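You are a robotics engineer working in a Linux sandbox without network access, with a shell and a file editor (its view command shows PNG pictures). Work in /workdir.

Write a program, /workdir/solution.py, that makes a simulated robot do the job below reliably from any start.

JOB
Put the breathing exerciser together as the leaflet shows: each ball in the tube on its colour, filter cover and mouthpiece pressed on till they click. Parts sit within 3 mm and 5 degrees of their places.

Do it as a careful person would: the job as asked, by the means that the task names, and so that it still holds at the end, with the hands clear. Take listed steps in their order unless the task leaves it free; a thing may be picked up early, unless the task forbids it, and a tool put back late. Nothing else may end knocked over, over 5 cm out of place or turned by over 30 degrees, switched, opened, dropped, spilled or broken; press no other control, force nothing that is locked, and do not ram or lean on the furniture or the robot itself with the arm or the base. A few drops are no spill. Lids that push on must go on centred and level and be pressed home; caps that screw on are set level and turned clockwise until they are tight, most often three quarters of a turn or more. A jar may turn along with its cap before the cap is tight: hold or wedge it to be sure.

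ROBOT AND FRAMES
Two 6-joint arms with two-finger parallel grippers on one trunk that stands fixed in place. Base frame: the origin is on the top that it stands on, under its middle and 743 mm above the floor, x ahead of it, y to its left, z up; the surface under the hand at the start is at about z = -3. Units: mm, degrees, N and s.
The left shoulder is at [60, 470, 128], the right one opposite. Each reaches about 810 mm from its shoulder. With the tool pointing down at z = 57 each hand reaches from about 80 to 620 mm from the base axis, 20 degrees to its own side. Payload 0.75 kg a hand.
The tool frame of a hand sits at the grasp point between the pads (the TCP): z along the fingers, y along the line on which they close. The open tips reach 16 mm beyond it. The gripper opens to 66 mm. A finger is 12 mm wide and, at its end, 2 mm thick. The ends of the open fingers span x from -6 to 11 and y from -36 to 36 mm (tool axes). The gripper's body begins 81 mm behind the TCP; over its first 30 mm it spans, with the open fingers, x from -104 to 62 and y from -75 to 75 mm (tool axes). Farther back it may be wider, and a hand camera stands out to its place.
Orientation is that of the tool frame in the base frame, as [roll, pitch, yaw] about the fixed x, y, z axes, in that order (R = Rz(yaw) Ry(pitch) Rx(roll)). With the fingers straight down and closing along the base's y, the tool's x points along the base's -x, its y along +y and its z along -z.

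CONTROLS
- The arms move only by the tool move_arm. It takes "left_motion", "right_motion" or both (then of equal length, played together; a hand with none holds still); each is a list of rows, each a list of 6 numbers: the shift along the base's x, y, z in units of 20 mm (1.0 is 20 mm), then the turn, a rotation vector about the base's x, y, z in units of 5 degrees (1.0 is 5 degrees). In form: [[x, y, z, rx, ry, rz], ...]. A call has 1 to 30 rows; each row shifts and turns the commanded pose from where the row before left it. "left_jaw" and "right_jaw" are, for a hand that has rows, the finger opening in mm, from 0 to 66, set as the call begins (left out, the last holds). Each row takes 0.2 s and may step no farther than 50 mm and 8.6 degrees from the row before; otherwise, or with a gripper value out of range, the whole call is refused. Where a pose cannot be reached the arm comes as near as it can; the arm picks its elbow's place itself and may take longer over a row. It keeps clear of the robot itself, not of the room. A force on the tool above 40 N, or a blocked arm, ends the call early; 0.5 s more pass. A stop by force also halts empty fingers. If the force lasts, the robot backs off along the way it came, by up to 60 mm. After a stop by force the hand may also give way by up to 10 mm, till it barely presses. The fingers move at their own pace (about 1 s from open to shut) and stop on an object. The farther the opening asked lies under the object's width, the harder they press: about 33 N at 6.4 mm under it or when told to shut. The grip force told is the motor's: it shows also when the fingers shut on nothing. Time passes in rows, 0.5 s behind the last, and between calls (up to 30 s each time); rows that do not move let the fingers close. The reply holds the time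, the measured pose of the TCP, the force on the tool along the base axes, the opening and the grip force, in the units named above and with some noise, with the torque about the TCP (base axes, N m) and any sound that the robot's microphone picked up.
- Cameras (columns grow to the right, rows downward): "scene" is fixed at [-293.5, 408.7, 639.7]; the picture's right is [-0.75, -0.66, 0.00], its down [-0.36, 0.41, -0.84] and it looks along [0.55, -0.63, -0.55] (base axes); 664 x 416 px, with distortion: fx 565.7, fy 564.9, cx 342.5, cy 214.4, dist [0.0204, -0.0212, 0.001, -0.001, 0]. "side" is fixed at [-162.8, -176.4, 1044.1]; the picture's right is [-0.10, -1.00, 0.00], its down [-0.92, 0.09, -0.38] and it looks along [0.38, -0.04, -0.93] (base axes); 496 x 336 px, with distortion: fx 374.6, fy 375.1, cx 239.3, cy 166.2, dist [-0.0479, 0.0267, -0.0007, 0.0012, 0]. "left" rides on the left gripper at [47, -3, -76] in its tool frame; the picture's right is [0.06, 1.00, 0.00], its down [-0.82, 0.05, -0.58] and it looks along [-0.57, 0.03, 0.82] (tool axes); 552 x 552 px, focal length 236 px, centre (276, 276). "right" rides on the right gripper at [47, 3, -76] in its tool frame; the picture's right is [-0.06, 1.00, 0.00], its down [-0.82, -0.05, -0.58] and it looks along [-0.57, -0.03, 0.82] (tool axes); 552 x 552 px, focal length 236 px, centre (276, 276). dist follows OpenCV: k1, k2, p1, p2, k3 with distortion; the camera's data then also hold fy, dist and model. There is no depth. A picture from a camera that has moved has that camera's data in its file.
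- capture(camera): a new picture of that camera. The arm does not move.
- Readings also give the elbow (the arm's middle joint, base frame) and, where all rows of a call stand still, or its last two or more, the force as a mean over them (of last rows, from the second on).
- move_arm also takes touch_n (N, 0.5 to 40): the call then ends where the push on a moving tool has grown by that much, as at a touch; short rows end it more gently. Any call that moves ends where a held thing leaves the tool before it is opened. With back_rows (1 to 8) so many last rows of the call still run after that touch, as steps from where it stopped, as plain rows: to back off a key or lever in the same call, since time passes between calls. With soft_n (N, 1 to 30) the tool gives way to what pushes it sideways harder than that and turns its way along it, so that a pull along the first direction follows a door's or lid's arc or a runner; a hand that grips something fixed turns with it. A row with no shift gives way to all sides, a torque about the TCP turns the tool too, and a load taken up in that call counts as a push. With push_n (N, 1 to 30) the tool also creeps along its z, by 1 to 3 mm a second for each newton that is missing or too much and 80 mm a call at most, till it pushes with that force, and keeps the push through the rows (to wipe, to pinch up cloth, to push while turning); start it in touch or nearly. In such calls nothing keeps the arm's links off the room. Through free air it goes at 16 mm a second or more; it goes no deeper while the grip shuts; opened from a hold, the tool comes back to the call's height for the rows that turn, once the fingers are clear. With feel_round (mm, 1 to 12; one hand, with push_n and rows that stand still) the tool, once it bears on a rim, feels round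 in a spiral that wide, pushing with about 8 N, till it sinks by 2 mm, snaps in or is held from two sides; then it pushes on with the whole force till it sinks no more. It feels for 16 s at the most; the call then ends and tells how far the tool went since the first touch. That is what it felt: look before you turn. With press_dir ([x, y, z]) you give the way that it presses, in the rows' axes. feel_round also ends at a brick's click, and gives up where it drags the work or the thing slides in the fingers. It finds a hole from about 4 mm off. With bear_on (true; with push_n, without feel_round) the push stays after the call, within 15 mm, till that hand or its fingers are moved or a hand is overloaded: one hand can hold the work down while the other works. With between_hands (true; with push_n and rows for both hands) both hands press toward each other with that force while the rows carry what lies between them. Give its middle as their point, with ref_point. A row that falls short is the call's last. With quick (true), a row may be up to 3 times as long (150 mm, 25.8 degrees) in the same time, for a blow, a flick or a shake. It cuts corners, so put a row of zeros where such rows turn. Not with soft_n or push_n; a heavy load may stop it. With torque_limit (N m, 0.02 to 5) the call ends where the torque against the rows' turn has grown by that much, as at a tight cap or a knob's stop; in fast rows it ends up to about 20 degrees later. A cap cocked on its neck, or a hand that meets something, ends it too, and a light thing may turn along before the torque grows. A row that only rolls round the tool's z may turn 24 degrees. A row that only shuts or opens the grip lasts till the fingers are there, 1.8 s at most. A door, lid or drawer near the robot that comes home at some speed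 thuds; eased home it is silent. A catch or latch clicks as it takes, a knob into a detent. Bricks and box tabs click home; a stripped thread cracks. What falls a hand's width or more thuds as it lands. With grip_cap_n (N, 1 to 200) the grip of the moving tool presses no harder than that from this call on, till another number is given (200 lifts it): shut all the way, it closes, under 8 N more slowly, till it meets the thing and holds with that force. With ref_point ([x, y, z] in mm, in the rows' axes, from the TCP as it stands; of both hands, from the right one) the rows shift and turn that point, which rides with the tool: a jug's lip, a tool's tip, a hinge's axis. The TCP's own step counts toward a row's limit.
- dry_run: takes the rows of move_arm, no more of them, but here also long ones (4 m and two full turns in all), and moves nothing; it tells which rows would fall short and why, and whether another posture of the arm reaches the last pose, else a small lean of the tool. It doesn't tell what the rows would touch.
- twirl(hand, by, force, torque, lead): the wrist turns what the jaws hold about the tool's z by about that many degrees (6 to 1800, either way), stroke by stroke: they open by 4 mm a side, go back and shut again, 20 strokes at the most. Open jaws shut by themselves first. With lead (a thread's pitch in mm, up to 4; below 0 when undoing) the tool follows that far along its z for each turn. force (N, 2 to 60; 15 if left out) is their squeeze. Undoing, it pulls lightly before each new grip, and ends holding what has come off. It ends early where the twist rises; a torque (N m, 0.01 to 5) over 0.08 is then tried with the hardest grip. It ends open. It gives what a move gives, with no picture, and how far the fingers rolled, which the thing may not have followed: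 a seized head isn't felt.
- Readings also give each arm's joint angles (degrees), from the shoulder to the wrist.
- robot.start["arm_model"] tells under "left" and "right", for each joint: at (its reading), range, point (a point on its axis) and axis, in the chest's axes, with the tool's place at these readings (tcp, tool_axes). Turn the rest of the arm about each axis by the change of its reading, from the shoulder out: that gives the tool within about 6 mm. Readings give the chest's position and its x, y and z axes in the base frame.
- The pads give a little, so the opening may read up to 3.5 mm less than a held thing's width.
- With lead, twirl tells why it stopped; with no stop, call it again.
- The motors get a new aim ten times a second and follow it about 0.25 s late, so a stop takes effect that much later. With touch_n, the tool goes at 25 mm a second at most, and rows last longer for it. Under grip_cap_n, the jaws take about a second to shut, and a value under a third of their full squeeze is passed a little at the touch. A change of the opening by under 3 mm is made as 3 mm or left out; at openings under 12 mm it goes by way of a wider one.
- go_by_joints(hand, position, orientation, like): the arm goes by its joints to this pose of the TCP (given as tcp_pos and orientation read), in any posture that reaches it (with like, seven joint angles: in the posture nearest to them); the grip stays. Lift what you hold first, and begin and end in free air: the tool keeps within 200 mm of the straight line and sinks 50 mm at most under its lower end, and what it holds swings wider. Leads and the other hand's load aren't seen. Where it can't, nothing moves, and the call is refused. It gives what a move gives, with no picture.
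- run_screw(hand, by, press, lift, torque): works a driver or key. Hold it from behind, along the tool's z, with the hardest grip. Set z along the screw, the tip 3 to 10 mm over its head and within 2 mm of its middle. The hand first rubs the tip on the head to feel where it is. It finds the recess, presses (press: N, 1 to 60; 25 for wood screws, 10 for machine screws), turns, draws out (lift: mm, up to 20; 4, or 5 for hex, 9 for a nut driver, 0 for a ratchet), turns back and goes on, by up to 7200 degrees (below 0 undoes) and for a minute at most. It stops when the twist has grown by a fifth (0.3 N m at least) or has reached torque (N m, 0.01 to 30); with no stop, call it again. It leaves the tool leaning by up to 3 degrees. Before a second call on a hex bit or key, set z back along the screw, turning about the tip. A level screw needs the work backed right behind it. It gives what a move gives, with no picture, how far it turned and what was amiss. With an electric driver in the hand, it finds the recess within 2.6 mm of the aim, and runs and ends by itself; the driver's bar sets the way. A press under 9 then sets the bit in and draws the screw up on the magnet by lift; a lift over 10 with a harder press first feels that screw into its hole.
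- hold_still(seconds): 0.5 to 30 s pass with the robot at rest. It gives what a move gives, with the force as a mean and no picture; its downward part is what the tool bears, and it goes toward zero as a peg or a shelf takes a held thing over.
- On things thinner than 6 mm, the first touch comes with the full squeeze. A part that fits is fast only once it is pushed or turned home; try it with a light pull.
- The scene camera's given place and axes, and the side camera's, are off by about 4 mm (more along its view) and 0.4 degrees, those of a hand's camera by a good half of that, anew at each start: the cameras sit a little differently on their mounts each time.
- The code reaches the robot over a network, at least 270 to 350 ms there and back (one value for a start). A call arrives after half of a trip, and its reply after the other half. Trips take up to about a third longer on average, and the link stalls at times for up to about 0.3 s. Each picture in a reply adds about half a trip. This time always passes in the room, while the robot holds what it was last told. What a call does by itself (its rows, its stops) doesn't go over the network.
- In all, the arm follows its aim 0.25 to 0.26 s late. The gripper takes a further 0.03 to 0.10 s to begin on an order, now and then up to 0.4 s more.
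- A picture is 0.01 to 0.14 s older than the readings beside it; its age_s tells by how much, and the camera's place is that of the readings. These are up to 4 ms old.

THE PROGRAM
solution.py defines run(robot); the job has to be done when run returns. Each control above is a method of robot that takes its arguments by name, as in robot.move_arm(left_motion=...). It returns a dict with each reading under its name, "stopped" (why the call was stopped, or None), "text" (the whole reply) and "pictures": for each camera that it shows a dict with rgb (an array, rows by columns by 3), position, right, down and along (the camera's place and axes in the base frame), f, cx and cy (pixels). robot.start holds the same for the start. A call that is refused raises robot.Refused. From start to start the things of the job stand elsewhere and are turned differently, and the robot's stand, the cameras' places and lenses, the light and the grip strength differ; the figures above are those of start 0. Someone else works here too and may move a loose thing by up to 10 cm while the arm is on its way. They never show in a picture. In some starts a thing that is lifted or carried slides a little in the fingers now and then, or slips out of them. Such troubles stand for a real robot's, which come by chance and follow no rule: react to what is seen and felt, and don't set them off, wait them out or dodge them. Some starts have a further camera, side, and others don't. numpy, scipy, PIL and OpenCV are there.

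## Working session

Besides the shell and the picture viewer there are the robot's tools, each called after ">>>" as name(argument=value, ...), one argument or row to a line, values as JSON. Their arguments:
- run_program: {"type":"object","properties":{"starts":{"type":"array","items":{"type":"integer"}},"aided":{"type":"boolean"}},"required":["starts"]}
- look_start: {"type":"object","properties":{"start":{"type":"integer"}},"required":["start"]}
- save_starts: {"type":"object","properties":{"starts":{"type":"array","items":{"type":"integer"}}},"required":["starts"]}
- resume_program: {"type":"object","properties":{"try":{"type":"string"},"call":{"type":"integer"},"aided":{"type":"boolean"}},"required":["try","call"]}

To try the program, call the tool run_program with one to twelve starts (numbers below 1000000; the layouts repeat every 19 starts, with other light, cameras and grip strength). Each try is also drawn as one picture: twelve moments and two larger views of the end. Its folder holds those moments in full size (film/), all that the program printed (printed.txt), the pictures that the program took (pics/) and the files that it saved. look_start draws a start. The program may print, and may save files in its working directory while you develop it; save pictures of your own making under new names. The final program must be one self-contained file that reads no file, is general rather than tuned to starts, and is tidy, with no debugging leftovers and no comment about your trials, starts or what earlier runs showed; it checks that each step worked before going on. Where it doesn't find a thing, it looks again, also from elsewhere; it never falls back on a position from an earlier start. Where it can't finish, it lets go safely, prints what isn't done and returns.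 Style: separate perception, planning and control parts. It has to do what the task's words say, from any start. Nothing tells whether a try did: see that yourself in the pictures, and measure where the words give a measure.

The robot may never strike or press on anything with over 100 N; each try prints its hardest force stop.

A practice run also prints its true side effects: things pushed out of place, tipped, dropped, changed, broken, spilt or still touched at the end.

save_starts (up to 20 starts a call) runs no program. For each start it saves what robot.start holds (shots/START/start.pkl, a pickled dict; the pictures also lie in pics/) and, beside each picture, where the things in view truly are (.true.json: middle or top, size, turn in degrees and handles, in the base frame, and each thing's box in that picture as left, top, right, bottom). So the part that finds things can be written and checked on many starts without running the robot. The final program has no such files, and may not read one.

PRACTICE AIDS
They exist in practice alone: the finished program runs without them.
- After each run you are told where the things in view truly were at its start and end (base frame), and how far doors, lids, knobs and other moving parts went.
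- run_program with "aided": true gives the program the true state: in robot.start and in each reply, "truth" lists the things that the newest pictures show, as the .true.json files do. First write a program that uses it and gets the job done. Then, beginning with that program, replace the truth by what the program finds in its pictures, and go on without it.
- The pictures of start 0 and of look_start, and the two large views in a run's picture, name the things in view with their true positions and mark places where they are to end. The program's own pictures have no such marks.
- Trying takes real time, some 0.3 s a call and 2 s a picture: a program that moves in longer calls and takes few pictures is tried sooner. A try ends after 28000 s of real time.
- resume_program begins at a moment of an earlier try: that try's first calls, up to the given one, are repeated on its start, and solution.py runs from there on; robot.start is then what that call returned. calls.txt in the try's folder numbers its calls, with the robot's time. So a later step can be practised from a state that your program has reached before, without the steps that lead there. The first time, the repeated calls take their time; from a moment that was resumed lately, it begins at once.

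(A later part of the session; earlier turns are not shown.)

```bash
cd /workdir && cat src/j_control.py && cat src/h_world.py
```

```text
# ======================================================================================
# Control
# ======================================================================================

class Setback(Exception):
    """A step didn't go as planned."""


class NoWay(Setback):
    """The arm can't get to a pose, and hasn't moved."""


def tool_reading(reply, hand):
    angles = Rotation.from_euler("xyz", reply[hand + "_orientation"], degrees=True)
    return make_pose(angles.as_matrix(), reply[hand + "_tcp_pos"])


class Arm:
    """Moves one arm, making up for the friction and sag of its joints."""

    ROW_UNITS = np.array([20.0] * 3 + [5 * DEG] * 3)
    # How far the command leads each joint to bear the arm, and how much more to move it:
    # a constant part, and a part for each 100 mm of the hand's lever about that joint.
    SAG = DEG * np.array([(0, 0.3, 0, 0, 0, 0), (0, 0.28, 0.16, 0.44, 0.29, 0)])
    FRICTION = DEG * np.array([(0.14, 0.04, 0.2, 0.13, 0.15, 0.13), (0, 0.15, 0.07, 0, 0, 0)])
    LEAD_AT_REST = DEG * np.array([0, -0.72, -0.44, 0, 0, 0])
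    # N mm for a radian.
    STIFFNESS = 1e3 * np.array([43, 265, 227, 78, 55, 10.4])

    def __init__(self, robot, hand):
        self.robot, self.hand, self.reply = robot, hand, robot.start
        reading = tool_reading(robot.start, hand)
        self.model = ArmModel(hand, inverse(reading) @ picture_pose(robot.start["pictures"][hand]))
        self.ideal = ArmModel(hand)
        self.joints, self.trim = nominal_joints(hand, reading), np.zeros(6)
        self.command = self.joints + self.LEAD_AT_REST
        self.held = None
        self.clicked = False

    @property
    def tool(self):
        return self.model.tool(self.joints)

    @property
    def gap(self):
        return self.reply[self.hand + "_finger_gap"]

    @property
    def force(self):
        return np.array(self.reply[self.hand + "_wrist_force"])

    @property
    def squeezes(self):
        return self.reply[self.hand + "_grasp_force"] > 3

    @property
    def grips(self):
        """Whether the held part is still between the fingers."""
        return (-4.5 < self.gap - self.held.hold.width < 7
                and "left the tool" not in str(self.reply["stopped"]))

    def height_over(self, target):
        return Thing(self.held.shape, self.tool @ self.held.pose).lowest - target.lowest

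    def look(self):
        picture = self.robot.capture(camera=self.hand)["pictures"][self.hand]
        view = View(picture, self.model, self.gap)
        self.joints = view.joints
        return view

    def send(self, commands, **options):
        """Plays joint commands, each in as few rows as it needs."""
        if not np.isfinite(commands).all():
            raise NoWay("the arm can't reach there")
        commands = np.vstack([self.legal_rows(*pair)
                              for pair in itertools.pairwise([self.command, *commands])])
        for first in range(0, len(commands), 30):
            chunk = commands[first:first + 30]
            poses = self.ideal.tool(np.vstack([self.command, chunk]))
            rows = step_between(poses[:-1], poses[1:]) / self.ROW_UNITS
            try:
                self.reply = self.robot.move_arm(**{self.hand + "_motion": rows.round(6).tolist()},
                                                 **options)
            except self.robot.Refused as refusal:
                raise Setback(f"a move was refused: {refusal}") from refusal
            self.command = chunk[-1]
            self.check_reply()

    def check_reply(self):
        self.joints = nominal_joints(self.hand, tool_reading(self.reply, self.hand))
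        self.clicked |= any(sound in str(self.reply.get("heard")) for sound in ("click", "snap"))
        hitch = self.reply["stopped"] or ("out of reach" in self.reply["text"] and "it fell short")
        if hitch:
            self.command = self.joints + self.leads(self.joints)[0]
        if self.held and not self.grips:
            name, self.held = self.held.shape.name, None
            raise Setback(f"the {name} slipped out")
        if hitch:
            raise Setback(f"a move ended early: {hitch}")

    def set_gap(self, gap):
        self.send([self.command], **{self.hand + "_jaw": float(gap)})

    def follow(self, path, pace=40.0):
        """Goes through close-set joint positions at up to pace mm a row, easing in and out."""
        start, path = self.joints, np.vstack([self.joints, path])
        poses = self.ideal.tool(path)
        steps = step_between(poses[:-1], poses[1:])
        rows = np.r_[0, np.cumsum(np.maximum(norm(steps[:, :3]) / pace,
                                             norm(steps[:, 3:]) / (7.5 * DEG)))]
        count = int(rows[-1] + 1.0) + (rows[-1] > 2)
        shares = np.ones(count)
        if count > 3:
            shares[[0, -1]] = 0.5
        marks = np.cumsum(shares) / shares.sum() * rows[-1]
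        goals = np.array([np.interp(marks, rows, column) for column in path.T]).T
        tension, commands = self.tension(), []
        for goal, move in zip(goals, np.diff(np.vstack([start, goals]), axis=0)):
            tension += (np.sign(move) - tension) * np.minimum(abs(move) / (0.15 * DEG), 1)
            self.trim *= np.exp(-abs(move).max() / (60 * DEG))
            sag, friction = self.leads(goal)
            commands.append(goal + sag + tension * friction)
        self.send(commands)
        self.learn_trim(self.joints - (goals[-2] if count > 1 else start), tension)

    def swing_through(self, *postures):
        self.follow(np.vstack([joint_line(*pair)
                               for pair in itertools.pairwise([self.joints, *postures])]))

    def go_straight(self, goal, pace=15.0):
        step = step_between(self.tool, goal)
        shares = np.linspace(0, 1, 2 + int(norm(step[:3]) / 10))[1:, None]
        path = self.model.joints(nudge(self.tool, shares * step))
        if joint_margin(path).min() < -9 * DEG or abs(path - self.joints).max() > 90 * DEG:
            raise NoWay("the arm can't reach there")
        self.follow(path, pace)

    def leads(self, joints):
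        """The lead at which each joint floats, and how far from that its friction holds it."""
        weight = apply(self.ideal.tool(joints), np.array([(0, 0, -110)]))[0]
        lever = self.ideal.jacobian(joints, weight)[Z] / 100
        return (self.SAG[0] + self.SAG[1] * lever + self.trim,
                self.FRICTION[0] + self.FRICTION[1] * abs(lever))

    def tension(self):
        """How near each joint is to sliding: -1 backward, 1 forward."""
        sag, friction = self.leads(self.joints)
        return np.clip((self.command - self.joints - sag) / friction, -1, 1)

    def slack(self, direction):
        """How much farther the command must lead each joint for it to move that way."""
        return self.leads(self.joints)[1] * (1 - direction * self.tension())

    def learn_trim(self, moved, driven):
        sag, friction = self.leads(self.joints)
        surplus = self.command - self.joints - sag
        sliding = moved * np.sign(driven) > 0.08 * DEG
        self.trim += surplus - np.where(sliding, friction * np.sign(moved),
                                        np.clip(surplus, -friction, friction))

    def legal_rows(self, start, end):
        step = step_between(self.ideal.tool(start), self.ideal.tool(end))
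        count = 1 + int(max(norm(step[:3]) / 49, norm(step[3:]) / (8.5 * DEG)))
        return np.linspace(start, end, count + 1)[1:]

    def inch(self, step, point, direction):
        """Makes a small step with a point of the tool, minding errors along direction least.

        It prefers the joints that needn't turn back through their friction.
        """
        weights = np.diag([1, 1, 1] + [0.7 / DEG] * 3)
        weights[:3, :3] -= 0.6 * np.outer(direction, direction)
        effect = weights @ self.model.jacobian(self.joints, (self.tool @ shift(*point))[:3, 3])
        signs = np.array([[1], [-1]])
        lever, slack = norm(effect.T), self.slack(signs)
        effort = lever * (0.03 + 0.1 * np.sqrt(slack * lever))
        moves = nnls(np.vstack([np.hstack([effect, -effect]), np.diag(effort.ravel())]),
                     np.r_[weights @ step, np.zeros(12)])[0].reshape(2, 6)
        drive = (signs * (moves + np.minimum(0.6 * slack, 3 * moves))).sum(0)
        self.send([self.command + drive])
        return drive

    def home_in(self, goal, point, direction, tolerance):
        """Brings a point of the tool to its goal along a direction, in ever smaller steps."""
        for attempt in range(20):
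            error = step_between(self.tool @ shift(*point), goal @ shift(*point))
            ahead = error[:3] @ direction
            aside = np.hypot(norm(error[:3] - ahead * direction), 0.4 * norm(error[3:]) / DEG)
            if abs(ahead) < 0.5 + tolerance and aside < tolerance:
                return
            keep = 0 if ahead < 3 * tolerance and aside < 2 * tolerance else 0.35 * ahead
            error[:3] -= direction * max(keep, min(ahead - 0.5, aside - tolerance), 0)
            before = self.joints
            drive = self.inch(error, point, direction)
            if norm(self.force) > 22:
                self.ease()
                raise Setback("the hand met something")
            self.learn_trim(self.joints - before, drive)
            tolerance += 0.1 * (attempt > 3)

    def sink(self, goal, point, force):
        """Lowers a point of the tool to its goal and a little beyond, or until it bears a force."""
        start = self.tool[Z, 3]
        for _ in range(30):
            error = step_between(self.tool @ shift(*point), goal @ shift(*point))
            if error[Z] > 4:
                return
            sunk = start - self.tool[Z, 3]
            error *= 0.8 if sunk < 5 else 0.3
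            error[Z] = -1.5 if sunk < 5 else -2.5
            self.inch(error, point, -UP)
            if self.force[Z] > force or norm(self.force) > 25:
                return

    def press(self, point, force):
        """Adds a downward force through a point and sheds side force, by the joints' springiness.

        The call lingers, since a click between two calls isn't heard.
        """
        torques = np.r_[0.3 * self.force[:2], -force] @ self.model.jacobian(self.joints, point)[:3]
        self.send([self.command + torques / self.STIFFNESS] * 6)

    def press_until_click(self, point, travel):
        """Presses ever harder until something clicks or the hand has sunk by travel mm."""
        floor = self.tool[Z, 3] - travel
        for _ in range(16):
            if self.clicked or norm(self.force) > 32 or self.tool[Z, 3] < floor:
                break
            self.press(point, 3.5)
        self.ease()

    def ease(self):
        """Stops pressing."""
        self.send([self.joints + self.leads(self.joints)[0]])


class World:
    """What is known of the table. Once it is levelled, the table's top is at z = 0."""

    def __init__(self):
        self.fixtures = ([Thing(MAST, np.eye(4))]
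                         + [Thing(PEDESTAL, shift(*SHOULDER[hand][:2])) for hand in HANDS])
        self.loose = []
        self.seated = []
        self.carried = None

    def of_shape(self, shape):
        return [thing for thing in self.loose if thing.shape is shape]

    @property
    def base(self):
        return self.of_shape(BASE)[0]

    def in_seat(self, seat, raised=0.0):
        return Thing(seat.shape, self.base.pose @ shift(*seat.place) @ shift(z=raised))

    def things(self, but=None):
        assembled = [self.in_seat(seat) for seat in self.seated if self.of_shape(BASE)]
        return self.fixtures + assembled + [thing for thing in self.loose if thing is not but]

    def find_fixtures(self, views, points):
        stand = find_leaflet(points, views)
        self.fixtures += [stand] if stand else []
        for pot in ColourMap(views).candidates(POT, POT.rests[0], self.fixtures, 1):
            self.fixtures.append(Thing(PLANT, pot.pose))

    def due_seats(self):
        """The empty seats of the first step that isn't finished."""
        empty = ([seat for seat in step if seat not in self.seated] for step in STEPS)
        return next(filter(None, empty), [])

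    def open_seats(self, shape):
        """The empty seats for a shape, if its turn has come and a part would show in them."""
        return [seat for seat in self.due_seats()
                if seat.shape is shape and not seat.drop and self.of_shape(BASE)]

    def find_missing(self, views, slack, askew, faint=()):
        colours = ColourMap(views)
        for shape, count in INVENTORY.items():
            count -= len(self.of_shape(shape)) + sum(seat.shape is shape for seat in self.seated)
            count -= shape is self.carried
            if count > 0:
                guessed = [*guesses(shape, colours, self.things(), count),
                           *map(self.in_seat, self.open_seats(shape))]
                least = LEAST_RATING[shape] * (0.75 if shape in faint else 1)
                self.loose += search(guessed, views, self.things(), count, least, slack, askew)

    def track(self, thing, views, reach):
        """Updates a thing from new views. Tells if it is there, or None if they don't show it."""
        others = self.things(but=thing)
        views = best_views(thing, views, others, 5)
        if not views or colour_share(thing, views, others) is None:
            return None
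        if thing.shape is BASE:
            whole = Thing(assembly(tuple(self.seated)), thing.pose)
            apart = [other for other in self.fixtures + self.loose if other is not thing]
            fitted, support = fit(whole, views, [8, 8, 1, 0.2, 0.2, 8], reach, apart)
            rating = support * (colour_share(Thing(BASE, fitted.pose), views, others) or 0)
        else:
            # One view says little about the height of a tube or a ball.
            slack = 0.15 if thing.shape in (TUBE, *BALLS.values()) and len(views) == 1 else 1
            fitted, rating = fit_resting(thing, views, others, reach, slack)
        if rating < 0.7 * LEAST_RATING[thing.shape]:
            return False
        thing.pose = fitted.pose
        return True

    def seen_at(self, seat, views):
        """The part of a filled seat as the views show it at or near its place, or None."""
        home = self.in_seat(seat)
        others = [other for other in self.things() if norm(other.middle - home.middle) > 12]
        views = best_views(home, views, others, 4)
        seen, support = fit(home, views, [2, 2, 4, 3, 3, 1], 5, others)
        if support > 0.4 and (seat.shape is TUBE or (colour_share(seen, views, others) or 0) > 0.4):
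            return seen
        return None

    def sits_home(self, seat, views):
        seen = self.seen_at(seat, views)
        return seen is not None and coincide(seen, self.in_seat(seat))

    def is_half_on(self, part, seat):
        """Whether a part that has to click on sticks on its seat already."""
        return (seat.ledge and part.pose[Z, Z] > 0.9
                and norm(part.pose[:3, 3] - self.in_seat(seat).pose[:3, 3]) < 10)

    def spigot_offset(self, seat, view):
        """How far beside the mouthpiece's seat a close view shows the cover that it goes on."""
        cover = Thing(COVER, self.in_seat(seat, -COVER_SHOULDER).pose)
        seen, support = fit(cover, [view], [2, 2, 1, 0.5, 0.5, 1], 2.5)
        return (seen.middle - cover.middle)[:2] * (support > 0.5)

    def refresh(self, views, faint=()):
        """Follows what has moved and finds what was lost, be it askew or in its seat.

        faint lists the shapes that needn't show clearly.
        """
        self.loose = [thing for thing in self.loose if self.track(thing, views, 6) is not False]
        self.find_missing(views, slack=1.5, askew=True, faint=faint)
        for part in list(self.loose):
            for seat in self.open_seats(part.shape):
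                if not seat.ledge and coincide(part, self.in_seat(seat)):
                    self.loose.remove(part)
                    self.seated.append(seat)

    def level(self):
        """Moves everything so that the things' feet lie at z = 0, and returns that move."""
        places = np.array([[*thing.middle[:2], 1] for thing in self.loose]).reshape(-1, 3)
        heights = np.array([thing.lowest - ground_under(thing, self.things(but=thing))
                            if thing.shape.is_round else thing.pose[Z, 3] for thing in self.loose])
        weights = np.ones(len(heights))
        for _ in range(8):
            plane = np.linalg.solve((places.T * weights) @ places + np.diag([5e3, 5e3, 1e-2]),
                                    (places.T * weights) @ heights)
            weights = 1 / (1 + (places @ plane - heights) ** 2)
        move = nudge(np.eye(4), [0, 0, -plane[2], -plane[1], plane[0], 0])
        for thing in self.loose + self.fixtures[3:]:
            thing.pose = move @ thing.pose
        for thing in self.loose:
            thing.pose = steadied(thing, ground_under(thing, self.things(but=thing)))
        return move


def coincide(thing, other):
    return (norm(thing.middle - other.middle) < 4
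            and abs(thing.pose[:3, Z] @ other.pose[:3, Z]) > np.cos(7 * DEG))


def steadied(thing, ground):
    """The pose nearest to a thing's in which it rests on level ground of the given height."""
    rest, about = thing.rest, make_pose(position=thing.middle)
    rise = ground + Thing(thing.shape, rest).middle[Z] - thing.middle[Z]
    step = np.r_[rise * UP, swing(thing.pose[:3, :3] @ rest[Z, :3], UP)]
    return nudge(about, step) @ inverse(about) @ thing.pose


def part_in_fingers(held, view, others):
    """A held part's pose in the tool frame as the view shows it. The view learns what it hides.

    A tube whose foot is behind another tube can't be made out, and keeps its pose.
    """
    tool = view.model.tool(view.joints)
    expected = Thing(held.shape, tool @ held.pose)
    pads = tool @ shift(PAD_X, 0, TIP_Z - held.hold.lead)
    near, near_support = fit(expected, [view], [2, 0.3, 2, 1, 3, 1], 4, others, pads)
    far, far_support = fit(expected, [view], [6, 0.3, 6, 1, 12, 1], 12, others, pads)
    seen = max((0.4, expected), (near_support, near), (far_support - 0.05, far),
               key=lambda pair: pair[0])[1]
    tubes = [other for other in others if other.shape is TUBE]
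    if held.shape is TUBE and not unhidden(expected.pose[None, :3, 3], view.pose[:3, 3], tubes)[0]:
        seen = expected
    view.blank_out(seen)
    return replace(held, pose=inverse(tool) @ seen.pose)


def shows_ball(ball, view):
    """Whether a view down a tube shows the ball at its foot."""
    span = np.linspace(-5, 5, 7)
    labels = view.labels_at(ball.middle + grid(span, span, [5]))
    return bool(np.mean(labels == LABEL[ball.shape.colour]) > 0.3)
```

```bash
cd /workdir && cat src/a_geometry.py src/b_arm_model.py src/c_shapes.py
```

```text
"""Puts the breathing exerciser together.

Sections: geometry, arm model, shapes, perception, planning, control and the job itself.
Lengths are in mm and angles in radians; a pose is a 4 x 4 matrix in the base frame.
"""
import itertools
from contextlib import suppress
from dataclasses import dataclass, field, replace
from functools import cache, cached_property

import cv2
import numpy as np
from scipy import ndimage, sparse
from scipy.optimize import nnls
from scipy.sparse.csgraph import connected_components, dijkstra
from scipy.spatial.transform import Rotation

# ======================================================================================
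# Geometry
# ======================================================================================

DEG = np.pi / 180
X, Y, Z = range(3)
UP = np.array([0.0, 0.0, 1.0])


def norm(v):
    return np.linalg.norm(v, axis=-1)


def unit(v):
    return v / (norm(v)[..., None] + 1e-12)


def make_pose(rotation=np.eye(3), position=np.zeros(3)):
    rotation, position = np.asarray(rotation), np.asarray(position)
    pose = np.zeros(np.broadcast_shapes(rotation.shape[:-2], position.shape[:-1]) + (4, 4))
    pose[..., :3, :3], pose[..., :3, 3], pose[..., 3, 3] = rotation, position, 1
    return pose


def shift(x=0.0, y=0.0, z=0.0):
    return make_pose(position=np.stack(np.broadcast_arrays(x, y, z), -1))


def turn(axis, angle):
    i, j = (axis + 1) % 3, (axis + 2) % 3
    pose = np.tile(np.eye(4), np.shape(angle) + (1, 1))
    pose[..., i, i] = pose[..., j, j] = np.cos(angle)
    pose[..., j, i], pose[..., i, j] = np.sin(angle), -np.sin(angle)
    return pose


def inverse(pose):
    back = np.swapaxes(pose[..., :3, :3], -1, -2)
    return make_pose(back, -(back @ pose[..., :3, 3:])[..., 0])


def apply(pose, points):
    """Points (n, 3) under one pose, or under each of a stack of poses."""
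    return points @ np.swapaxes(pose[..., :3, :3], -1, -2) + pose[..., None, :3, 3]


def nudge(pose, step):
    """The pose shifted by step[:3] and turned about its origin by the vector step[3:]."""
    step = np.asarray(step, float)
    spin = Rotation.from_rotvec(step[..., 3:]).as_matrix()
    return make_pose(spin @ pose[..., :3, :3], pose[..., :3, 3] + step[..., :3])


def step_between(start, end):
    """The step for which nudge(start, step) is end."""
    spin = Rotation.from_matrix(end[..., :3, :3] @ np.swapaxes(start[..., :3, :3], -1, -2))
    return np.concatenate([end[..., :3, 3] - start[..., :3, 3], spin.as_rotvec()], -1)


def swing(start, end):
    """The shortest turn, as a vector, that takes one direction to another."""
    axis = np.cross(start, end)
    return unit(axis) * np.arctan2(norm(axis), start @ end)


def cross_matrix(v):
    return np.cross(np.eye(3), v[..., None, :])


def grid(*axes):
    """All combinations of the values, one to a row."""
    return np.stack(np.meshgrid(*axes, indexing="ij"), -1).reshape(-1, len(axes)).astype(float)


# ======================================================================================
# Arm model
# ======================================================================================

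HANDS = ("left", "right")
SHOULDER = {"left": np.array([60.0, 470.0, 128.0]), "right": np.array([60.0, -470.0, 128.0])}
JOINT_AXES = (Z, Y, Y, Z, Y, Z)
UPPER_ARM, ELBOW_OFFSET, FOREARM, HAND_LENGTH = 300.0, 60.0, 300.0, 199.7
LINKS = shift([0, ELBOW_OFFSET, 0, 0, 0, 0], 0, [0, UPPER_ARM, FOREARM, 0, 0, HAND_LENGTH])
# The part of each joint's range that keeps off its stops and off singular postures.
JOINT_LOW, JOINT_HIGH = DEG * np.array([[-150, -70, 33, -160, 16, -165],
                                        [150, 66, 168, 160, 120, 165]])


def nominal_joints(hand, tool):
    """Joint angles of the ideal arm for tool poses; NaN where they are out of reach."""
    wrist = tool[..., :3, 3] - HAND_LENGTH * tool[..., :3, Z] - SHOULDER[hand]
    upper, kink = np.hypot(UPPER_ARM, ELBOW_OFFSET), np.arctan2(ELBOW_OFFSET, UPPER_ARM)
    cosine = (norm(wrist) ** 2 - upper ** 2 - FOREARM ** 2) / (2 * upper * FOREARM)
    bend = np.arccos(np.where(abs(cosine) < 1.02, cosine.clip(-1, 1), np.nan))
    waist = np.arctan2(wrist[..., Y], wrist[..., X])
    lean = (np.arctan2(norm(wrist[..., :2]), wrist[..., Z])
            - np.arctan2(FOREARM * np.sin(bend), upper + FOREARM * np.cos(bend)))
    rest = turn(Y, -lean - bend) @ turn(Z, -waist) @ tool
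    return np.stack([waist, lean - kink, bend + kink,
                     np.arctan2(rest[..., Y, Z], rest[..., X, Z]),
                     np.arccos(np.clip(rest[..., Z, Z], -1, 1)),
                     np.arctan2(rest[..., Z, Y], -rest[..., Z, X])], -1)


def joint_margin(joints):
    """How far the joints are from leaving their ranges; below zero outside them."""
    return np.nan_to_num(np.minimum(joints - JOINT_LOW, JOINT_HIGH - joints).min(-1), nan=-1.0)


class ArmModel:
    """Where an arm truly is for given joint readings.

    errors holds a small shift and turn ahead of each joint and, last, of the camera's mount.
    """

    def __init__(self, hand, mount=np.eye(4)):
        self.hand, self.nominal_mount = hand, mount
        self.errors = np.zeros((7, 6))

    @property
    def mount(self):
        return nudge(self.nominal_mount, self.errors[6])

    def move_by(self, move):
        shoulder = make_pose(position=SHOULDER[self.hand])
        self.errors[0] = step_between(shoulder, move @ nudge(shoulder, self.errors[0]))

    def frames(self, joints):
        """The frame of each joint, ahead of its turn, and last that of the tool."""
        pose, frames = make_pose(position=SHOULDER[self.hand]), []
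        for k, error in enumerate(nudge(np.eye(4), self.errors[:6])):
            frames.append(pose @ error)
            pose = frames[-1] @ turn(JOINT_AXES[k], joints[..., k]) @ LINKS[k]
        return np.stack(np.broadcast_arrays(*frames, pose), -3)

    def tool(self, joints):
        return self.frames(joints)[..., 6, :, :]

    def camera(self, joints):
        return self.tool(joints) @ self.mount

    def joints(self, tool):
        """The joint readings at which the tool has the given poses."""
        wanted = joints = nominal_joints(self.hand, tool)
        for _ in range(4):
            error = wanted - nominal_joints(self.hand, self.tool(joints))
            joints = joints + (error + np.pi) % (2 * np.pi) - np.pi
        return joints

    def jacobian(self, joints, point):
        """Shift of a point that rides on the tool, and the tool's turn, for each joint."""
        frames = self.frames(joints)[:6]
        axes = frames[range(6), :3, JOINT_AXES]
        return np.hstack([np.cross(axes, point - frames[:, :3, 3]), axes]).T


# ======================================================================================
# Shapes
# ======================================================================================

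@dataclass(eq=False)
class Solid:
    """A profile of (r, z) corners, anticlockwise, swept round a point or round a rectangle."""

    colour: str
    profile: list
    centre: tuple = (0, 0)
    core: tuple = (0, 0)

    def __post_init__(self):
        self.profile = np.array(self.profile, float)
        self.radius, self.top = self.profile.max(0)
        self.bottom = self.profile[:, 1].min()

    def sweep(self, pitch):
        """Places on the core, each with the outward headings before and after it."""
        steps = max(2, round(self.radius * np.pi / 2 / pitch))
        corners = np.array([(1, 1), (-1, 1), (-1, -1), (1, -1)]) * self.core
        stations = []
        for k, (corner, following) in enumerate(zip(corners, np.roll(corners, -1, 0))):
            headings = (k + np.linspace(0, 1, steps + 1)) * np.pi / 2
            stations += [(*corner, a, b) for a, b in zip(headings, headings[1:])]
            stations += [(*place, headings[-1], headings[-1])
                         for place in spaced(corner, following, pitch)]
        return np.array(stations)

    def edges(self, pitch):
        """Points on the edges between facets, each with both facets' normals: (n, 3, 3)."""
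        stations = self.sweep(pitch)
        origin = np.c_[stations[:, :2] + self.centre, np.zeros(len(stations))]
        before, after = stations[:, 2:].T
        middle = (before + after) / 2

        def around(heading, r, z):
            return np.c_[r * np.cos(heading), r * np.sin(heading), np.full(len(heading), z)]

        sides = np.roll(self.profile, -1, 0) - self.profile
        normals = unit(sides[:, ::-1] * [1, -1])
        edges = []
        for k, corner in enumerate(self.profile):
            if corner[0] > 0:
                edges.append(np.stack([origin + around(middle, *corner),
                                       around(middle, *normals[k - 1]),
                                       around(middle, *normals[k])], 1))
            if normals[k][0] > 0:
                for place in spaced(corner, corner + sides[k], pitch):
                    edges.append(np.stack([origin + around(middle, *place),
                                           around(before, *normals[k]),
                                           around(after, *normals[k])], 1)[after > before])
        return np.vstack(edges)

    def outward(self, points):
        """How far points lie outside the core, seen from above."""
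        beyond = abs(points[..., :2] - self.centre) - self.core
        a, b = beyond[..., 0], beyond[..., 1]
        return np.hypot(np.maximum(a, 0), np.maximum(b, 0)) + np.minimum(np.maximum(a, b), 0)

    def distance(self, points):
        """Signed distance to the solid with its profile filled out to a rectangle."""
        a = self.outward(points) - self.radius
        b = np.maximum(points[..., Z] - self.top, self.bottom - points[..., Z])
        return np.hypot(np.maximum(a, 0), np.maximum(b, 0)) + np.minimum(np.maximum(a, b), 0)

    def contains(self, points):
        near = self.distance(points) < 0
        r, z = np.maximum(self.outward(points[near]), 1e-3), points[near][:, Z]
        inside = np.zeros(r.shape, bool)
        for (r0, z0), (r1, z1) in zip(self.profile, np.roll(self.profile, -1, 0)):
            if z0 != z1:
                inside ^= ((z0 > z) != (z1 > z)) & (r < r0 + (z - z0) * (r1 - r0) / (z1 - z0))
        near[near] = inside
        return near


def spaced(start, end, pitch):
    """The middles of the pieces, each about pitch long, into which a line divides."""
    count = round(norm(end - start) / pitch)
    return start + (end - start) * (np.arange(count)[:, None] + 0.5) / max(count, 1)


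def ring(colour, inner, outer, bottom, top, bevels=(0, 0, 0, 0), **where):
    """A tube, or with inner 0 a rod or a slab. Bevels go anticlockwise from the outer foot."""
    a, b, c, d = bevels
    corners = [(outer - a, bottom), (outer, bottom + a), (outer, top - b), (outer - b, top),
               (inner + c, top), (inner, top - c), (inner, bottom + d), (inner + d, bottom)]
    return Solid(colour, list(dict.fromkeys(corners)), **where)


def slab(colour, length, width, bottom, top, rounding):
    """A box with rounded edges."""
    arc = [(0, 0)] + [(1 + rounding * np.sin(a), rounding * (1 - np.cos(a)))
                      for a in np.linspace(0, np.pi / 2, 5)]
    return Solid(colour, [(r, bottom + z) for r, z in arc] + [(r, top - z) for r, z in arc[::-1]],
                 core=(length / 2 - rounding - 1, width / 2 - rounding - 1))


@dataclass(eq=False)
class Shape:
    """A kind of thing. Its origin is the middle of its foot and z is up, as it is assembled.

    tilts lists the angles (degrees about x) at which it can rest on a table.
    """

    name: str
    solids: list
    tilts: tuple = (0,)
    pitch: float = 1.5

    @cached_property
    def edges(self):
        return np.vstack([solid.edges(self.pitch) for solid in self.solids])

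    @cached_property
    def edge_colours(self):
        return [solid.colour for solid in self.solids for _ in solid.edges(self.pitch)]

    @cached_property
    def height(self):
        return max(solid.top for solid in self.solids)

    @cached_property
    def half_size(self):
        return abs(self.edges[:, 0] - UP * self.height / 2).max(0)

    @property
    def colour(self):
        return self.solids[0].colour

    @property
    def is_round(self):
        return not any(self.solids[0].core)

    @cached_property
    def rests(self):
        return [self.grounded(turn(X, tilt * DEG)) for tilt in self.tilts]

    def grounded(self, attitude):
        """Its pose on the table in an attitude, with its middle over the origin."""
        pose = attitude @ shift(z=-self.height / 2)
        return shift(z=-apply(pose, self.edges[:, 0])[:, Z].min()) @ pose

    def distance(self, points):
        return np.min([solid.distance(points) for solid in self.solids], 0)

    def contains(self, points):
        return np.any([solid.contains(points) for solid in self.solids], 0)


@dataclass(eq=False)
class Thing:
    """A shape in a pose. tried lists the ways that the fingers pointed as they went for it."""

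    shape: Shape
    pose: np.ndarray
    tried: tuple = field(default=(), kw_only=True)

    @property
    def middle(self):
        return self.pose[:3, 3] + self.pose[:3, Z] * self.shape.height / 2

    @property
    def rest(self):
        """The nearest of the attitudes in which its shape can rest."""
        return max(self.shape.rests, key=lambda rest: -abs(np.arccos(0.999 * rest[Z, Z])
                                                           - np.arccos(0.999 * self.pose[Z, Z])))

    @property
    def lowest(self):
        return apply(self.pose, self.shape.edges[:, 0])[:, Z].min()

    def distance(self, points):
        return self.shape.distance(apply(inverse(self.pose), points))


PLATE, COLLAR_DEPTH, COVER_SHOULDER, BOARD_PLATE = 12.0, 10.0, 28.0, 8.0
TUBE_SOCKETS = {"red": (-75.0, 8.0), "yellow": (-30.0, 8.0), "green": (15.0, 8.0)}
FILTER_SOCKET = (78.0, 8.0)

BASE = Shape("base",
             [slab("blue", 220, 90, 0, PLATE, 3)]
             + [ring(colour, 14.4, 18, PLATE, 26, centre=at) for colour, at in TUBE_SOCKETS.items()]
             + [ring("white", 12.5, 16, PLATE, 23.7, centre=FILTER_SOCKET)], pitch=2.5)
TUBE = Shape("tube", [ring("clear", 11.5, 13.7, 0, 100)], tilts=(0, 90), pitch=2.0)
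BALLS = {colour: Shape(colour + " ball",
                       [Solid(colour, [(10 * np.sin(a).round(6), 10 - 10 * np.cos(a))
                                       for a in np.linspace(0, np.pi, 17)])], pitch=2.0)
         for colour in TUBE_SOCKETS}
BRIDGE = Shape("bridge",
               [slab("blue", 132, 38, COLLAR_DEPTH, 22, 3)]
               + [ring("blue", 14.5, 18, 0, COLLAR_DEPTH, centre=(x, 0)) for x in (-45, 0, 45)],
               tilts=(0, 90, 180), pitch=2.0)
FILTER = Shape("filter", [ring("dark", 0, 11.8, 0, 24)], tilts=(0, 90))
COVER = Shape("filter cover",
              [Solid("white", [(20.1, 0), (20.1, 26.7), (18.8, COVER_SHOULDER), (5, COVER_SHOULDER),
                               (5, 25), (16.5, 25), (16.5, 0)]),
               ring("white", 4.8, 7.9, COVER_SHOULDER, 44, (0, 0.9, 0, 0))], tilts=(0, 90, 126))
MOUTHPIECE = Shape("mouthpiece", [ring("purple", 8, 14.5, 0, 6, (0, 0, 0, 1.4)),
                                  ring("purple", 8.3, 11.9, 6, 50)], tilts=(93, 0, 180))

BOARD = Shape("drying board",
              [slab("white", 200, 130, 0, BOARD_PLATE, 2.5)]
              + [ring("white", 0, 8, BOARD_PLATE, 22, centre=(x, 32)) for x in (-60, 0, 60)]
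              + [ring("white", 5, 8, BOARD_PLATE, 11, centre=(x, -30)) for x in (-60, 0, 60)],
              pitch=3.0)
POT = Shape("pot", [ring("clay", 0, 55, 0, 90)], pitch=5.0)
PLANT = Shape("plant", [ring("green", 0, 100, 0, 260)], pitch=20.0)
LEAFLET_LEAN = 30 * DEG
LEAFLET = Shape("leaflet", [ring("white", 0, 1, 0, 1, core=(209, 149))], pitch=6.0)
STAND = Shape("leaflet's stand", [ring("white", 0, 1, -240, 1, core=(209, 153))], pitch=40.0)
# An arm's foot, and the berth that the robot gives it.
PEDESTAL = Shape("pedestal", [ring("dark", 0, 1, 0, 2, core=(160, 109), centre=(-50, 0)),
                              ring("dark", 0, 103, 0, 12), ring("dark", 0, 80, 0, 195)], pitch=40.0)
BERTH = Shape("berth", [ring("dark", 0, 117, 30, 93)], pitch=40.0)
MAST = Shape("mast", [ring("dark", 0, 60, 0, 110), ring("dark", 0, 45, 0, 800)], pitch=40.0)


@dataclass(eq=False)
class Seat:
    """A part's place on the base.

    The part engages over the last depth mm, and is let go drop mm above its place. One that
    has to click on has a ledge for the fingertips to press on, that high above its foot.
    """

    name: str
    shape: Shape
    place: tuple
    depth: float
    drop: float = 0.0
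    ledge: float = 0.0


# The leaflet's steps, in their order; within a step the order is free.
STEPS = [
    [Seat(f"tube on {colour}", TUBE, (*at, PLATE), 14) for colour, at in TUBE_SOCKETS.items()],
    [Seat(f"{colour} ball", BALLS[colour], (*at, PLATE), 0, drop=98)
     for colour, at in TUBE_SOCKETS.items()],
    [Seat("bridge", BRIDGE, (*TUBE_SOCKETS["yellow"], PLATE + TUBE.height - COLLAR_DEPTH),
          COLLAR_DEPTH)],
    [Seat("filter", FILTER, (*FILTER_SOCKET, PLATE), 14)],
    [Seat("filter cover", COVER, (*FILTER_SOCKET, PLATE), 24, ledge=COVER_SHOULDER)],
    [Seat("mouthpiece", MOUTHPIECE, (*FILTER_SOCKET, PLATE + COVER_SHOULDER), 16, ledge=6)],
]


@cache
def assembly(seats):
    """The shape of the base together with the parts in the given seats."""
    return Shape("exerciser", BASE.solids + [
        Solid(solid.colour, solid.profile + [0, seat.place[Z]],
              np.add(solid.centre, seat.place[:2]), solid.core)
        for seat in seats if not seat.drop for solid in seat.shape.solids], pitch=BASE.pitch)
```

```bash
cd /workdir && cat exp/t_ped2.py exp/t_ped3.py exp/t_plan.py; cat exp/dev.py; cat exp/chk.py
```

```text
exec(open('/workdir/exp/off.py').read())
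models={h:ArmModel(h,m.nominal_mount) for h,m in load('025_start22')[1].items()}
rng=np.random.default_rng(0);N=np.c_[np.cos(np.arange(8)*np.pi/4),np.sin(np.arange(8)*np.pi/4)]
for sh in (MOUTHPIECE,BALLS['red'],FILTER,TUBE,COVER):
    ok=[]
    for a in np.arange(0,100,12)*DEG:
        rest=sh.rests[0] if sh in (MOUTHPIECE,BALLS['red']) else sh.rests[1]
        yaw=np.round(a/(np.pi/4))*np.pi/4
        for r in range(100,200):
            x=Thing(sh,shift(60+r*np.cos(a),-470+r*np.sin(a))@turn(Z,yaw)@rest);p=apply(x.pose,sh.edges[:,0]);p=p[p[:,2]<13]
            if (((p[:,:2]-[60,-470])@N.T).max(1)>102).all():break
        w=World();w.loose=[Thing(BASE,shift(250,0)),x];t=plan_clearing(models,w,[x])
        ok.append(('!' if overlaps(x,w.fixtures) else '')+(f'{t.cost:.0f}/{CLEARING_HOLDS.index(t.held.hold)//8}' if t else '-'))
    print(' ',sh.name,ok,flush=True)
exec(open('/workdir/exp/off.py').read())
m=ArmModel('right')
N=np.c_[np.cos(np.arange(8)*np.pi/4),np.sin(np.arange(8)*np.pi/4)]
for sh in (MOUTHPIECE,BALLS['red'],FILTER,COVER):
    for a in np.arange(0,100,24)*DEG:
        rest=sh.rests[0] if sh in (MOUTHPIECE,BALLS['red']) else sh.rests[1]
        yaw=np.round(a/(np.pi/4))*np.pi/4
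        for r in range(100,200):
            x=Thing(sh,shift(60+r*np.cos(a),-470+r*np.sin(a))@turn(Z,yaw)@rest);p=apply(x.pose,sh.edges[:,0]);p=p[p[:,2]<13]
            if (((p[:,:2]-[60,-470])@N.T).max(1)>102).all():break
        h=[h for h in CLEARING_HOLDS if h.shape is sh][-1];T=(x.pose@h.grasps).reshape(-1,4,4)
        st=np.stack([T,T@shift(z=-15),T@shift(z=-60),shift(z=14)@T,shift(z=28)@T],1);q=nominal_joints('right',st);g=joint_margin(q).min(1)>0
        R=clearances(m,q[g].reshape(-1,6),hand_spheres(h.opening),World().fixtures).reshape(g.sum(),5,-1)
        k=R.min((1,2)).argmax();k2=R[:,:3].min((1,2)).argmax()
        print(sh.name,round(a/DEG),r,'tilt',round(np.degrees(np.arccos(-T[g][k][2,2]))),R[k][:,[3,5]].T.round().ravel(),'| no rise',R[k2][:3].min().round(1))
exec(open('/workdir/exp/off.py').read())
sys.path.insert(0,'/workdir/exp');from lay import truth
def true_world(s):
    w=World();tr=truth(s);z0=[t for t in tr if 'base' in t['name']][0]['foot_top_z'][0]
    for t in tr:
        x=true_thing(t)
        if x: x.pose=shift(z=-z0)@x.pose;w.loose.append(x)
        P=shift(*t['centre'][:2])@turn(Z,t['yaw']*DEG)
        if 'leaf' in t['name']: w.fixtures.append(Thing(STAND,P@shift(y=-96)@turn(X,60*DEG)@shift(y=157)))
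        if 'pot' in t['name']: w.fixtures.append(Thing(PLANT,P))
    return w
class Fake(Job):
    def __init__(j,s):
        j.world=true_world(s);j.models={h:ArmModel(h) for h in HANDS};j.out=[]
    def take_turn(j,h): return h
    def look_everywhere(j): raise Setback('missing')
    def pick(j,h,t):
        m=j.models[h];q0=m.joints(survey_poses(h)[0]);H=t.held.hold
        a=plan_path(m,q0,m.joints(t.pick@shift(z=-STAND_OFF)),hand_spheres(H.opening),j.world.things())
        j.world.loose.remove(t.part)
        b=plan_path(m,m.joints(shift(z=LIFT)@t.pick),m.joints(shift(z=34 if t.target.pose[2,3]<100 else 20)@t.place),hand_spheres(H.width,t.held),j.world.things())
        j.out.append(f"{t.part.shape.name[-4:]}{h[0].upper()}{t.cost:.1f}({np.arccos(min(1,-t.pick[2,2]))/DEG:.0f},{np.arccos(min(1,-t.place[2,2]))/DEG:.0f})"+'~'*(H.play<9)+('' if a else '!A')+('' if b else '!B'))
    def install(j,h,t,seat): j.world.seated.append(seat)
    def set_down(j,h,t): j.world.loose.append(t.target);j.out[-1]+='>';j.last=t
    def recover(j): j.world.loose.append(Thing(BRIDGE,steadied(tipped(j.last.target),0)))
if __name__=='__main__':
  for s in map(int,sys.argv[1:]):
    j=Fake(s);t0=time.time()
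    for step in STEPS:
        for _ in range(3*len(step)):
            seats=[x for x in step if x not in j.world.seated]
            if not seats: break
            try: j.advance(seats)
            except Setback as e: j.out.append(f'[{e}]');j.world.seated.append(seats[0])
    print(s,f'{time.time()-t0:.0f}s',*j.out,flush=True)


# ---------------- dev only
import pickle as _pk, time as _time, traceback as _tb
np.set_printoptions(suppress=True,linewidth=220,precision=1)
_L=None;_R=None
def _log(*a): print(f'[{len(_R.log)-1:3d} {_R.t:5.0f}]',*a,file=_L,flush=True)
class Rec:
    def __init__(s,robot): s.robot=robot;s.start=robot.start;s.Refused=robot.Refused;s.log=[('start',{},robot.start)];s.t=0;s.notes=[]
    def __getattr__(s,n):
        def f(**k):
            r=getattr(s.robot,n)(**k);s.t=r.get('t',s.t)
            q=dict(r);q['pictures']={c:{**p,'rgb':cv2.imencode('.png',p['rgb'])[1]} for c,p in r.get('pictures',{}).items()};s.log.append((n,k,q))
            if n!='capture':
                x=[l for l in r['text'].splitlines() if not l.startswith(('left','right','chest','t:'))]
                if r.get('stopped') or any(w in r['text'].lower() for w in('sound','heard','click','thud','micro')): _log('  TEXT',x)
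            return r
        return f
def _wrap(owner,name,post):
    f=getattr(owner,name) if owner else globals()[name]
    def g(*a,**k):
        t=_time.process_time();n=len(_R.log)
        r=f(*a,**k);post(r,_time.process_time()-t,len(_R.log)-n,*a,**k);return r
    setattr(owner,name,g) if owner else globals().__setitem__(name,g)
_D6=np.array([1,1,1,DEG,DEG,DEG])
def _tilt(T): return round(float(np.arccos(np.clip(-T[2,2],-1,1))/DEG))
def _home(r,t,n,arm,goal,point,d,tol): _log('  home_in',n,step_between(goal@shift(*point),arm.tool@shift(*point))/_D6)
_wrap(Arm,'home_in',_home)
def _sink(r,t,n,arm,*a): _log('    sink/press',np.round(a[-1],1),(arm.tool@arm.held.pose)[:3,3] if arm.held else arm.tool[:3,3],'F',arm.force,'gap',arm.gap)
_wrap(Arm,'press',_sink)
_wrap(Arm,'set_gap',lambda r,t,n,arm,g,**k:_log('  gap',g,arm.gap,arm.reply[arm.hand+'_grasp_force']))
_wrap(Job,'travel',lambda r,t,n,j,arm,T,*a:_log('  travel',arm.hand,T[:3,3],'err',step_between(T,arm.tool)/_D6,f'{t:.1f}s'))
_wrap(World,'refresh',lambda r,t,n,w,*a,**k:_log('refresh',f'{t:.1f}s',*[f'{x.shape.name}{x.middle}t{180-_tilt(x.pose)}' for x in w.loose]))
_wrap(Job,'insert',lambda r,t,n,j,arm,seat,o:_log('  PUSH',seat.name,r,f'short {arm.height_over(j.world.in_seat(seat)):.1f}',((arm.tool@arm.held.pose)[:2,3]-j.world.in_seat(seat).pose[:2,3]),n))
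import sys as _sys
_inch0=Arm.inch
def _inch(arm,*a):
    r=_inch0(arm,*a)
    if _sys._getframe(1).f_code.co_name=='sink': _sink(0,0,0,arm,0)
    return r
Arm.inch=_inch
_wrap(World,'sits_home',lambda r,t,n,w,seat,v:_log('  HOME',seat.name,r))
_wrap(None,'shows_ball',lambda r,t,n,b,v:_log('  BALL',r,np.bincount(v.labels_at(b.middle+grid(np.linspace(-5,5,7),np.linspace(-5,5,7),[5])))))
_fit0=fit
def fit(thing,views,spread,reach,others=(),frame=None):
    r=_fit0(thing,views,spread,reach,others,frame)
    if len(views)<=2 and not (frame is not None and reach==12 and norm(r[0].pose[:3,3]-_R.notes[-1]['p1'][:3,3])<.5):
        _log('  fit',thing.shape.name,'held' if frame is not None else '',r[0].middle,'d',r[0].middle-thing.middle,step_between(thing.pose,r[0].pose)[3:]/DEG,f'{r[1]:.2f}')
        _R.notes.append(dict(shape=thing.shape.name,seated=[x.name for x in _R.job.world.seated],p0=thing.pose.copy(),p1=r[0].pose.copy(),views=[v.index for v in views],spread=spread,reach=reach,others=[(o.shape.name,o.pose.copy()) for o in others],frame=frame,sup=r[1]))
    return r
def _look(r,t,n,arm): r.index=len(_R.log)-1
_wrap(Arm,'look',_look)
_pick0=Job.grip
def _pick(j,arm,tr):
    _log('PICK',tr.part.shape.name,tr.hand,f'cost {tr.cost:.1f}',tr.part.middle,'->',tr.target.middle,'tilt',_tilt(tr.pick),_tilt(tr.place),'held',tr.held.pose[:3,3]);return _pick0(j,arm,tr)
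Job.grip=_pick
def _sb(s,*a): Exception.__init__(s,*a);_log('SETBACK',*a)
Setback.__init__=_sb
_init0=Job.__init__
def _init(j,robot): _R.job=j;_init0(j,robot)
Job.__init__=_init
_asm0=Job.assemble
def _asm(j):
    try: _asm0(j)
    except Exception: _log(_tb.format_exc());raise
Job.assemble=_asm
_run0=run
def run(robot):
    global _L,_R
    _L=open('dev.txt','w');_R=Rec(robot)
    try: _run0(_R)
    except Exception: print(_tb.format_exc()[-700:]);_log(_tb.format_exc())
    finally:
        _pk.dump(_R.log,open('log.pkl','wb'));_pk.dump(({h:m.errors for h,m in _R.job.models.items()},_R.notes),open('cal2.pkl','wb'));_log('END cpu',_time.process_time())
_wrap(World,'spigot_offset',lambda r,t,n,*a:_log('  SPIGOT',r))
_wrap(Job,'tamp',lambda r,t,n,*a:_log('  TAMPED',n))
def _seen(r,t,n,w,seat,v):
    if r is not None: _log('  SEEN',seat.name,step_between(w.in_seat(seat).pose,r.pose)/_D6)
_wrap(World,'seen_at',_seen)
_wrap(Job,'unseen',lambda r,t,n,j,v:_log('  UNSEEN',[x.name for x in r],f'{t:.1f}s'))
# end check from aided logs
import pickle,numpy as np,glob,sys,re
for f in sorted(glob.glob(f'/workdir/runs/{sys.argv[1]}*/dev.txt')):
    s=open(f).read();print(f.split('/')[3],'retries',[m for m in re.findall(r'PUSH (\S+).* False',s)].__len__(),'homeF',s.count('HOME')-len(re.findall('HOME.*True',s)),'ballF',s.count('BALL False'),'ledge',s.count('gap 0 '),'picks',s.count('PICK'))
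```

```bash
cd /workdir && cat exp/off.py exp/t_crowd.py exp/ed.py exp/v.py exp/drop.py
```

```text
import os; os.environ.setdefault('OMP_NUM_THREADS','1')
import pickle,sys,time,glob
sys.path.insert(0,'/workdir')
from mont import mont
for _f in sorted(glob.glob('/workdir/src/*.py')): exec(compile(open(_f).read(),_f,'exec'))
np.set_printoptions(suppress=True,linewidth=200,precision=2)
D6=np.array([1,1,1,DEG,DEG,DEG])
def load(run,cal=True):
    L=pickle.load(open(f'/workdir/runs/{run}/log.pkl','rb'));s=L[0][2]
    models={h:ArmModel(h,inverse(tool_reading(s,h))@picture_pose(s['pictures'][h])) for h in HANDS}
    f=f'/workdir/runs/{run}/cal2.pkl';pts=None
    if cal and os.path.exists(f):
        E,pts=pickle.load(open(f,'rb'))
        for h in HANDS: models[h].errors=E[h]
    views=[];last=s;tr={}
    for i,(n,k,r) in enumerate(L):
        if len(views)<=22:
            for t in r.get('truth') or []: tr[t['name'],tuple(np.round(np.array(t['centre'])/(1 if 'tube' in t['name'] else 1e4)))]=t
        if n=='capture' and k['camera'] in HANDS:
            h=k['camera'];P=r['pictures'][h]
            if P['rgb'].ndim<3: P['rgb']=cv2.imdecode(P['rgb'],1)
            v=View(r['pictures'][h],models[h],last[h+'_finger_gap']);v.index=i;v.truth=r.get('truth');views.append(v)
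        elif n!='capture': last=r
    return views,models,list(tr.values()),pts
def loadold(run,calrun=None):
    L=pickle.load(open(f'/workdir/runs/{run}/log.pkl','rb'));models={}
    for h,(M,e) in pickle.load(open(f'/workdir/runs/{calrun or run}/cal.pkl','rb')).items(): models[h]=ArmModel(h,M);models[h].errors=e
    views=[View(e['pic'],models[e['cam']],e['r'][e['cam']+'_finger_gap']) for e in L if e['kind']=='pic' and e['cam'] in HANDS]
    return views,models,L[0]['r']['truth']
PAL=np.array([(60,0,0),(200,170,120),(0,230,230),(255,255,255),(0,0,0),(0,60,255),(170,0,220),(255,0,0),(255,240,0),(0,170,0),(150,70,30)],np.uint8)
def shape_of(n): return {'exerciser base':BASE,'clear tube':TUBE,'top bridge':BRIDGE,'filter':FILTER,'filter cover':COVER,'mouthpiece':MOUTHPIECE,**{c+' ball':BALLS[c] for c in BALLS},'drying board':globals().get('BOARD')}.get(n)
def true_thing(t):
    sh=shape_of(t['name'])
    if sh is None: return None
    tilt=0 if 'ball' in t['name'] else t['tilt']
    return Thing(sh,shift(*t['centre'])@turn(Z,t['yaw']*DEG)@turn(Y,tilt*DEG)@shift(z=-sh.height/2))
def overlay(thing,view,others=(),size=480,pad=1.25,g=0.8,at=None,r=None):
    p,_,lab=visible_edges(thing,view,others)
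    if len(p)<3: return np.zeros((size,size,3),np.uint8)
    px=view.project(p);c=(px.max(0)+px.min(0))/2 if at is None else view.project(at[None])[0];r=r or max(np.ptp(px,axis=0).max()/2*pad,12);k=size/2/r
    im=cv2.warpAffine((255*(view.rgb/255.)**g).astype(np.uint8),np.array([[k,0,size/2-k*c[0]],[0,k,size/2-k*c[1]]]),(size,size),flags=cv2.INTER_CUBIC)
    ok=sample(view.clear,px[None])[0]
    for q,l,o in zip((px-c)*k+size/2,lab,ok):
        if abs(q).max()<1e4: cv2.circle(im,tuple((q*8).astype(int)),8,((255,0,255) if l else (0,255,0)) if o else (255,0,0),-1,cv2.LINE_AA,3)
    return im
SHAPES={x.name:x for x in [*INVENTORY,MAST,PEDESTAL,STAND,PLANT,LEAFLET]}
src=open('/workdir/exp/t_plan.py').read().split("if __name__")[0];exec(src)
# put a part in touch with a random other thing, and see whether the plan copes
rng=np.random.default_rng(int(sys.argv[1]));N=int(sys.argv[2])
for n in range(N):
    s=int(rng.integers(19));j=Fake(s);w=j.world;k=rng.integers(6);step=STEPS[k]
    for st in STEPS[:k]:
        for seat in st: w.loose.remove(w.of_shape(seat.shape)[0]);w.seated.append(seat)
    for seat in step[1:]: w.loose.remove(w.of_shape(seat.shape)[0]);w.seated.append(seat)
    part=w.of_shape(step[0].shape)[0];others=w.things(but=part);cands=[x for x in w.loose if x is not part]+w.fixtures[:1];nb=cands[rng.integers(len(cands))]
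    rest=part.shape.rests[rng.integers(len(part.shape.rests))];a=rng.uniform(-1.2,1.2) if nb.shape is MAST else rng.uniform(0,7);d=np.array([np.cos(a),np.sin(a)]);yaw=rng.uniform(0,7)
    if rng.random()<.5 and not nb.shape.is_round: yaw=np.arctan2(nb.pose[1,0],nb.pose[0,0])+rng.integers(4)*np.pi/2
    for r in np.arange(10,400,1.):
        part.pose=shift(*(nb.middle[:2]+r*d))@turn(Z,yaw)@rest
        if has_room(part,others,0) and not overlaps(part,others): break
    t0=time.time();tag=f'{s} {part.shape.name} t{np.arccos(rest[2,2])/DEG:.0f} by {nb.shape.name} {part.middle[:2].round()}'
    try:
        for _ in range(5):
            if step[0] not in w.seated: j.advance(step[:1])
    except Setback as e: j.out.append(f'[{e}]')
    if step[0] not in w.seated or len(j.out)>1 or '!' in ''.join(j.out): print('OK ' if step[0] in w.seated else 'BAD',tag,f'{time.time()-t0:.0f}s',*j.out,flush=True)
def sub(f,a,b):
    f='/workdir/src/'+[x for x in __import__('os').listdir('/workdir/src') if x.startswith(f+'_')][0]
    s=open(f).read();assert s.count(a)==1,(f,a,s.count(a));open(f,'w').write(s.replace(a,b))
# show fits: v.py run call_indices...
exec(open('/workdir/exp/off.py').read())
SHAPES={x.name:x for x in [*INVENTORY,MAST,PEDESTAL,STAND,PLANT,LEAFLET]}
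SEATS={x.name:x for st in STEPS for x in st}
def shp(n): return assembly(tuple(SEATS[k] for k in n.get('seated',list(SEATS)[:3]))) if n['shape']=='exerciser' else SHAPES[n['shape']]
if __name__=='__main__':
  ims=[]
  for arg in sys.argv[1:]:
    if '_' in arg: views,models,tr,notes=load(arg);V={v.index:v for v in views};continue
    i=int(arg.rstrip('fz'))
    if not arg.endswith('z'): ims.append(cv2.resize(V[i].rgb,(480,480)))
    if not arg.endswith('f'):
      for n in notes:
        if i in n['views'] and n['reach']!=12: ims.append(overlay(Thing(shp(n),n['p1']),V[i],[Thing(SHAPES[a],b) for a,b in n['others']]))
    cv2.putText(ims[-1],arg,(5,20),0,.7,(255,0,255),2)
  mont(ims,'/workdir/tmp/a.png',4,0.85)

_DROP={};_rng=None
_send0=Arm.send
def _send(arm,commands,**o):
    global _rng
    if _rng is None: _rng=np.random.default_rng(int(abs(_R.start['left_tcp_pos'][0]*1e3+_R.start['right_tcp_pos'][1]*10))+SEED)
    if arm.held and len(commands)>6:
        sh=arm.held.shape
        if sh not in _DROP:
            _DROP[sh]=1
            if _rng.random()<ODDS.get(sh.name[-4:],0):
                k=_rng.integers(2,len(commands)-3);arm.held=None;w=HOLDS[sh].width
                _send0(arm,commands[:k]);_send0(arm,commands[k:k+4],**{arm.hand+'_jaw':w+8.});_send0(arm,[arm.command],**{arm.hand+'_jaw':w-9.})
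                _log('INJECT',sh.name,arm.tool[:3,3]);raise Setback(f'the {sh.name} was dropped on purpose')
    return _send0(arm,commands,**o)
Arm.send=_send
```

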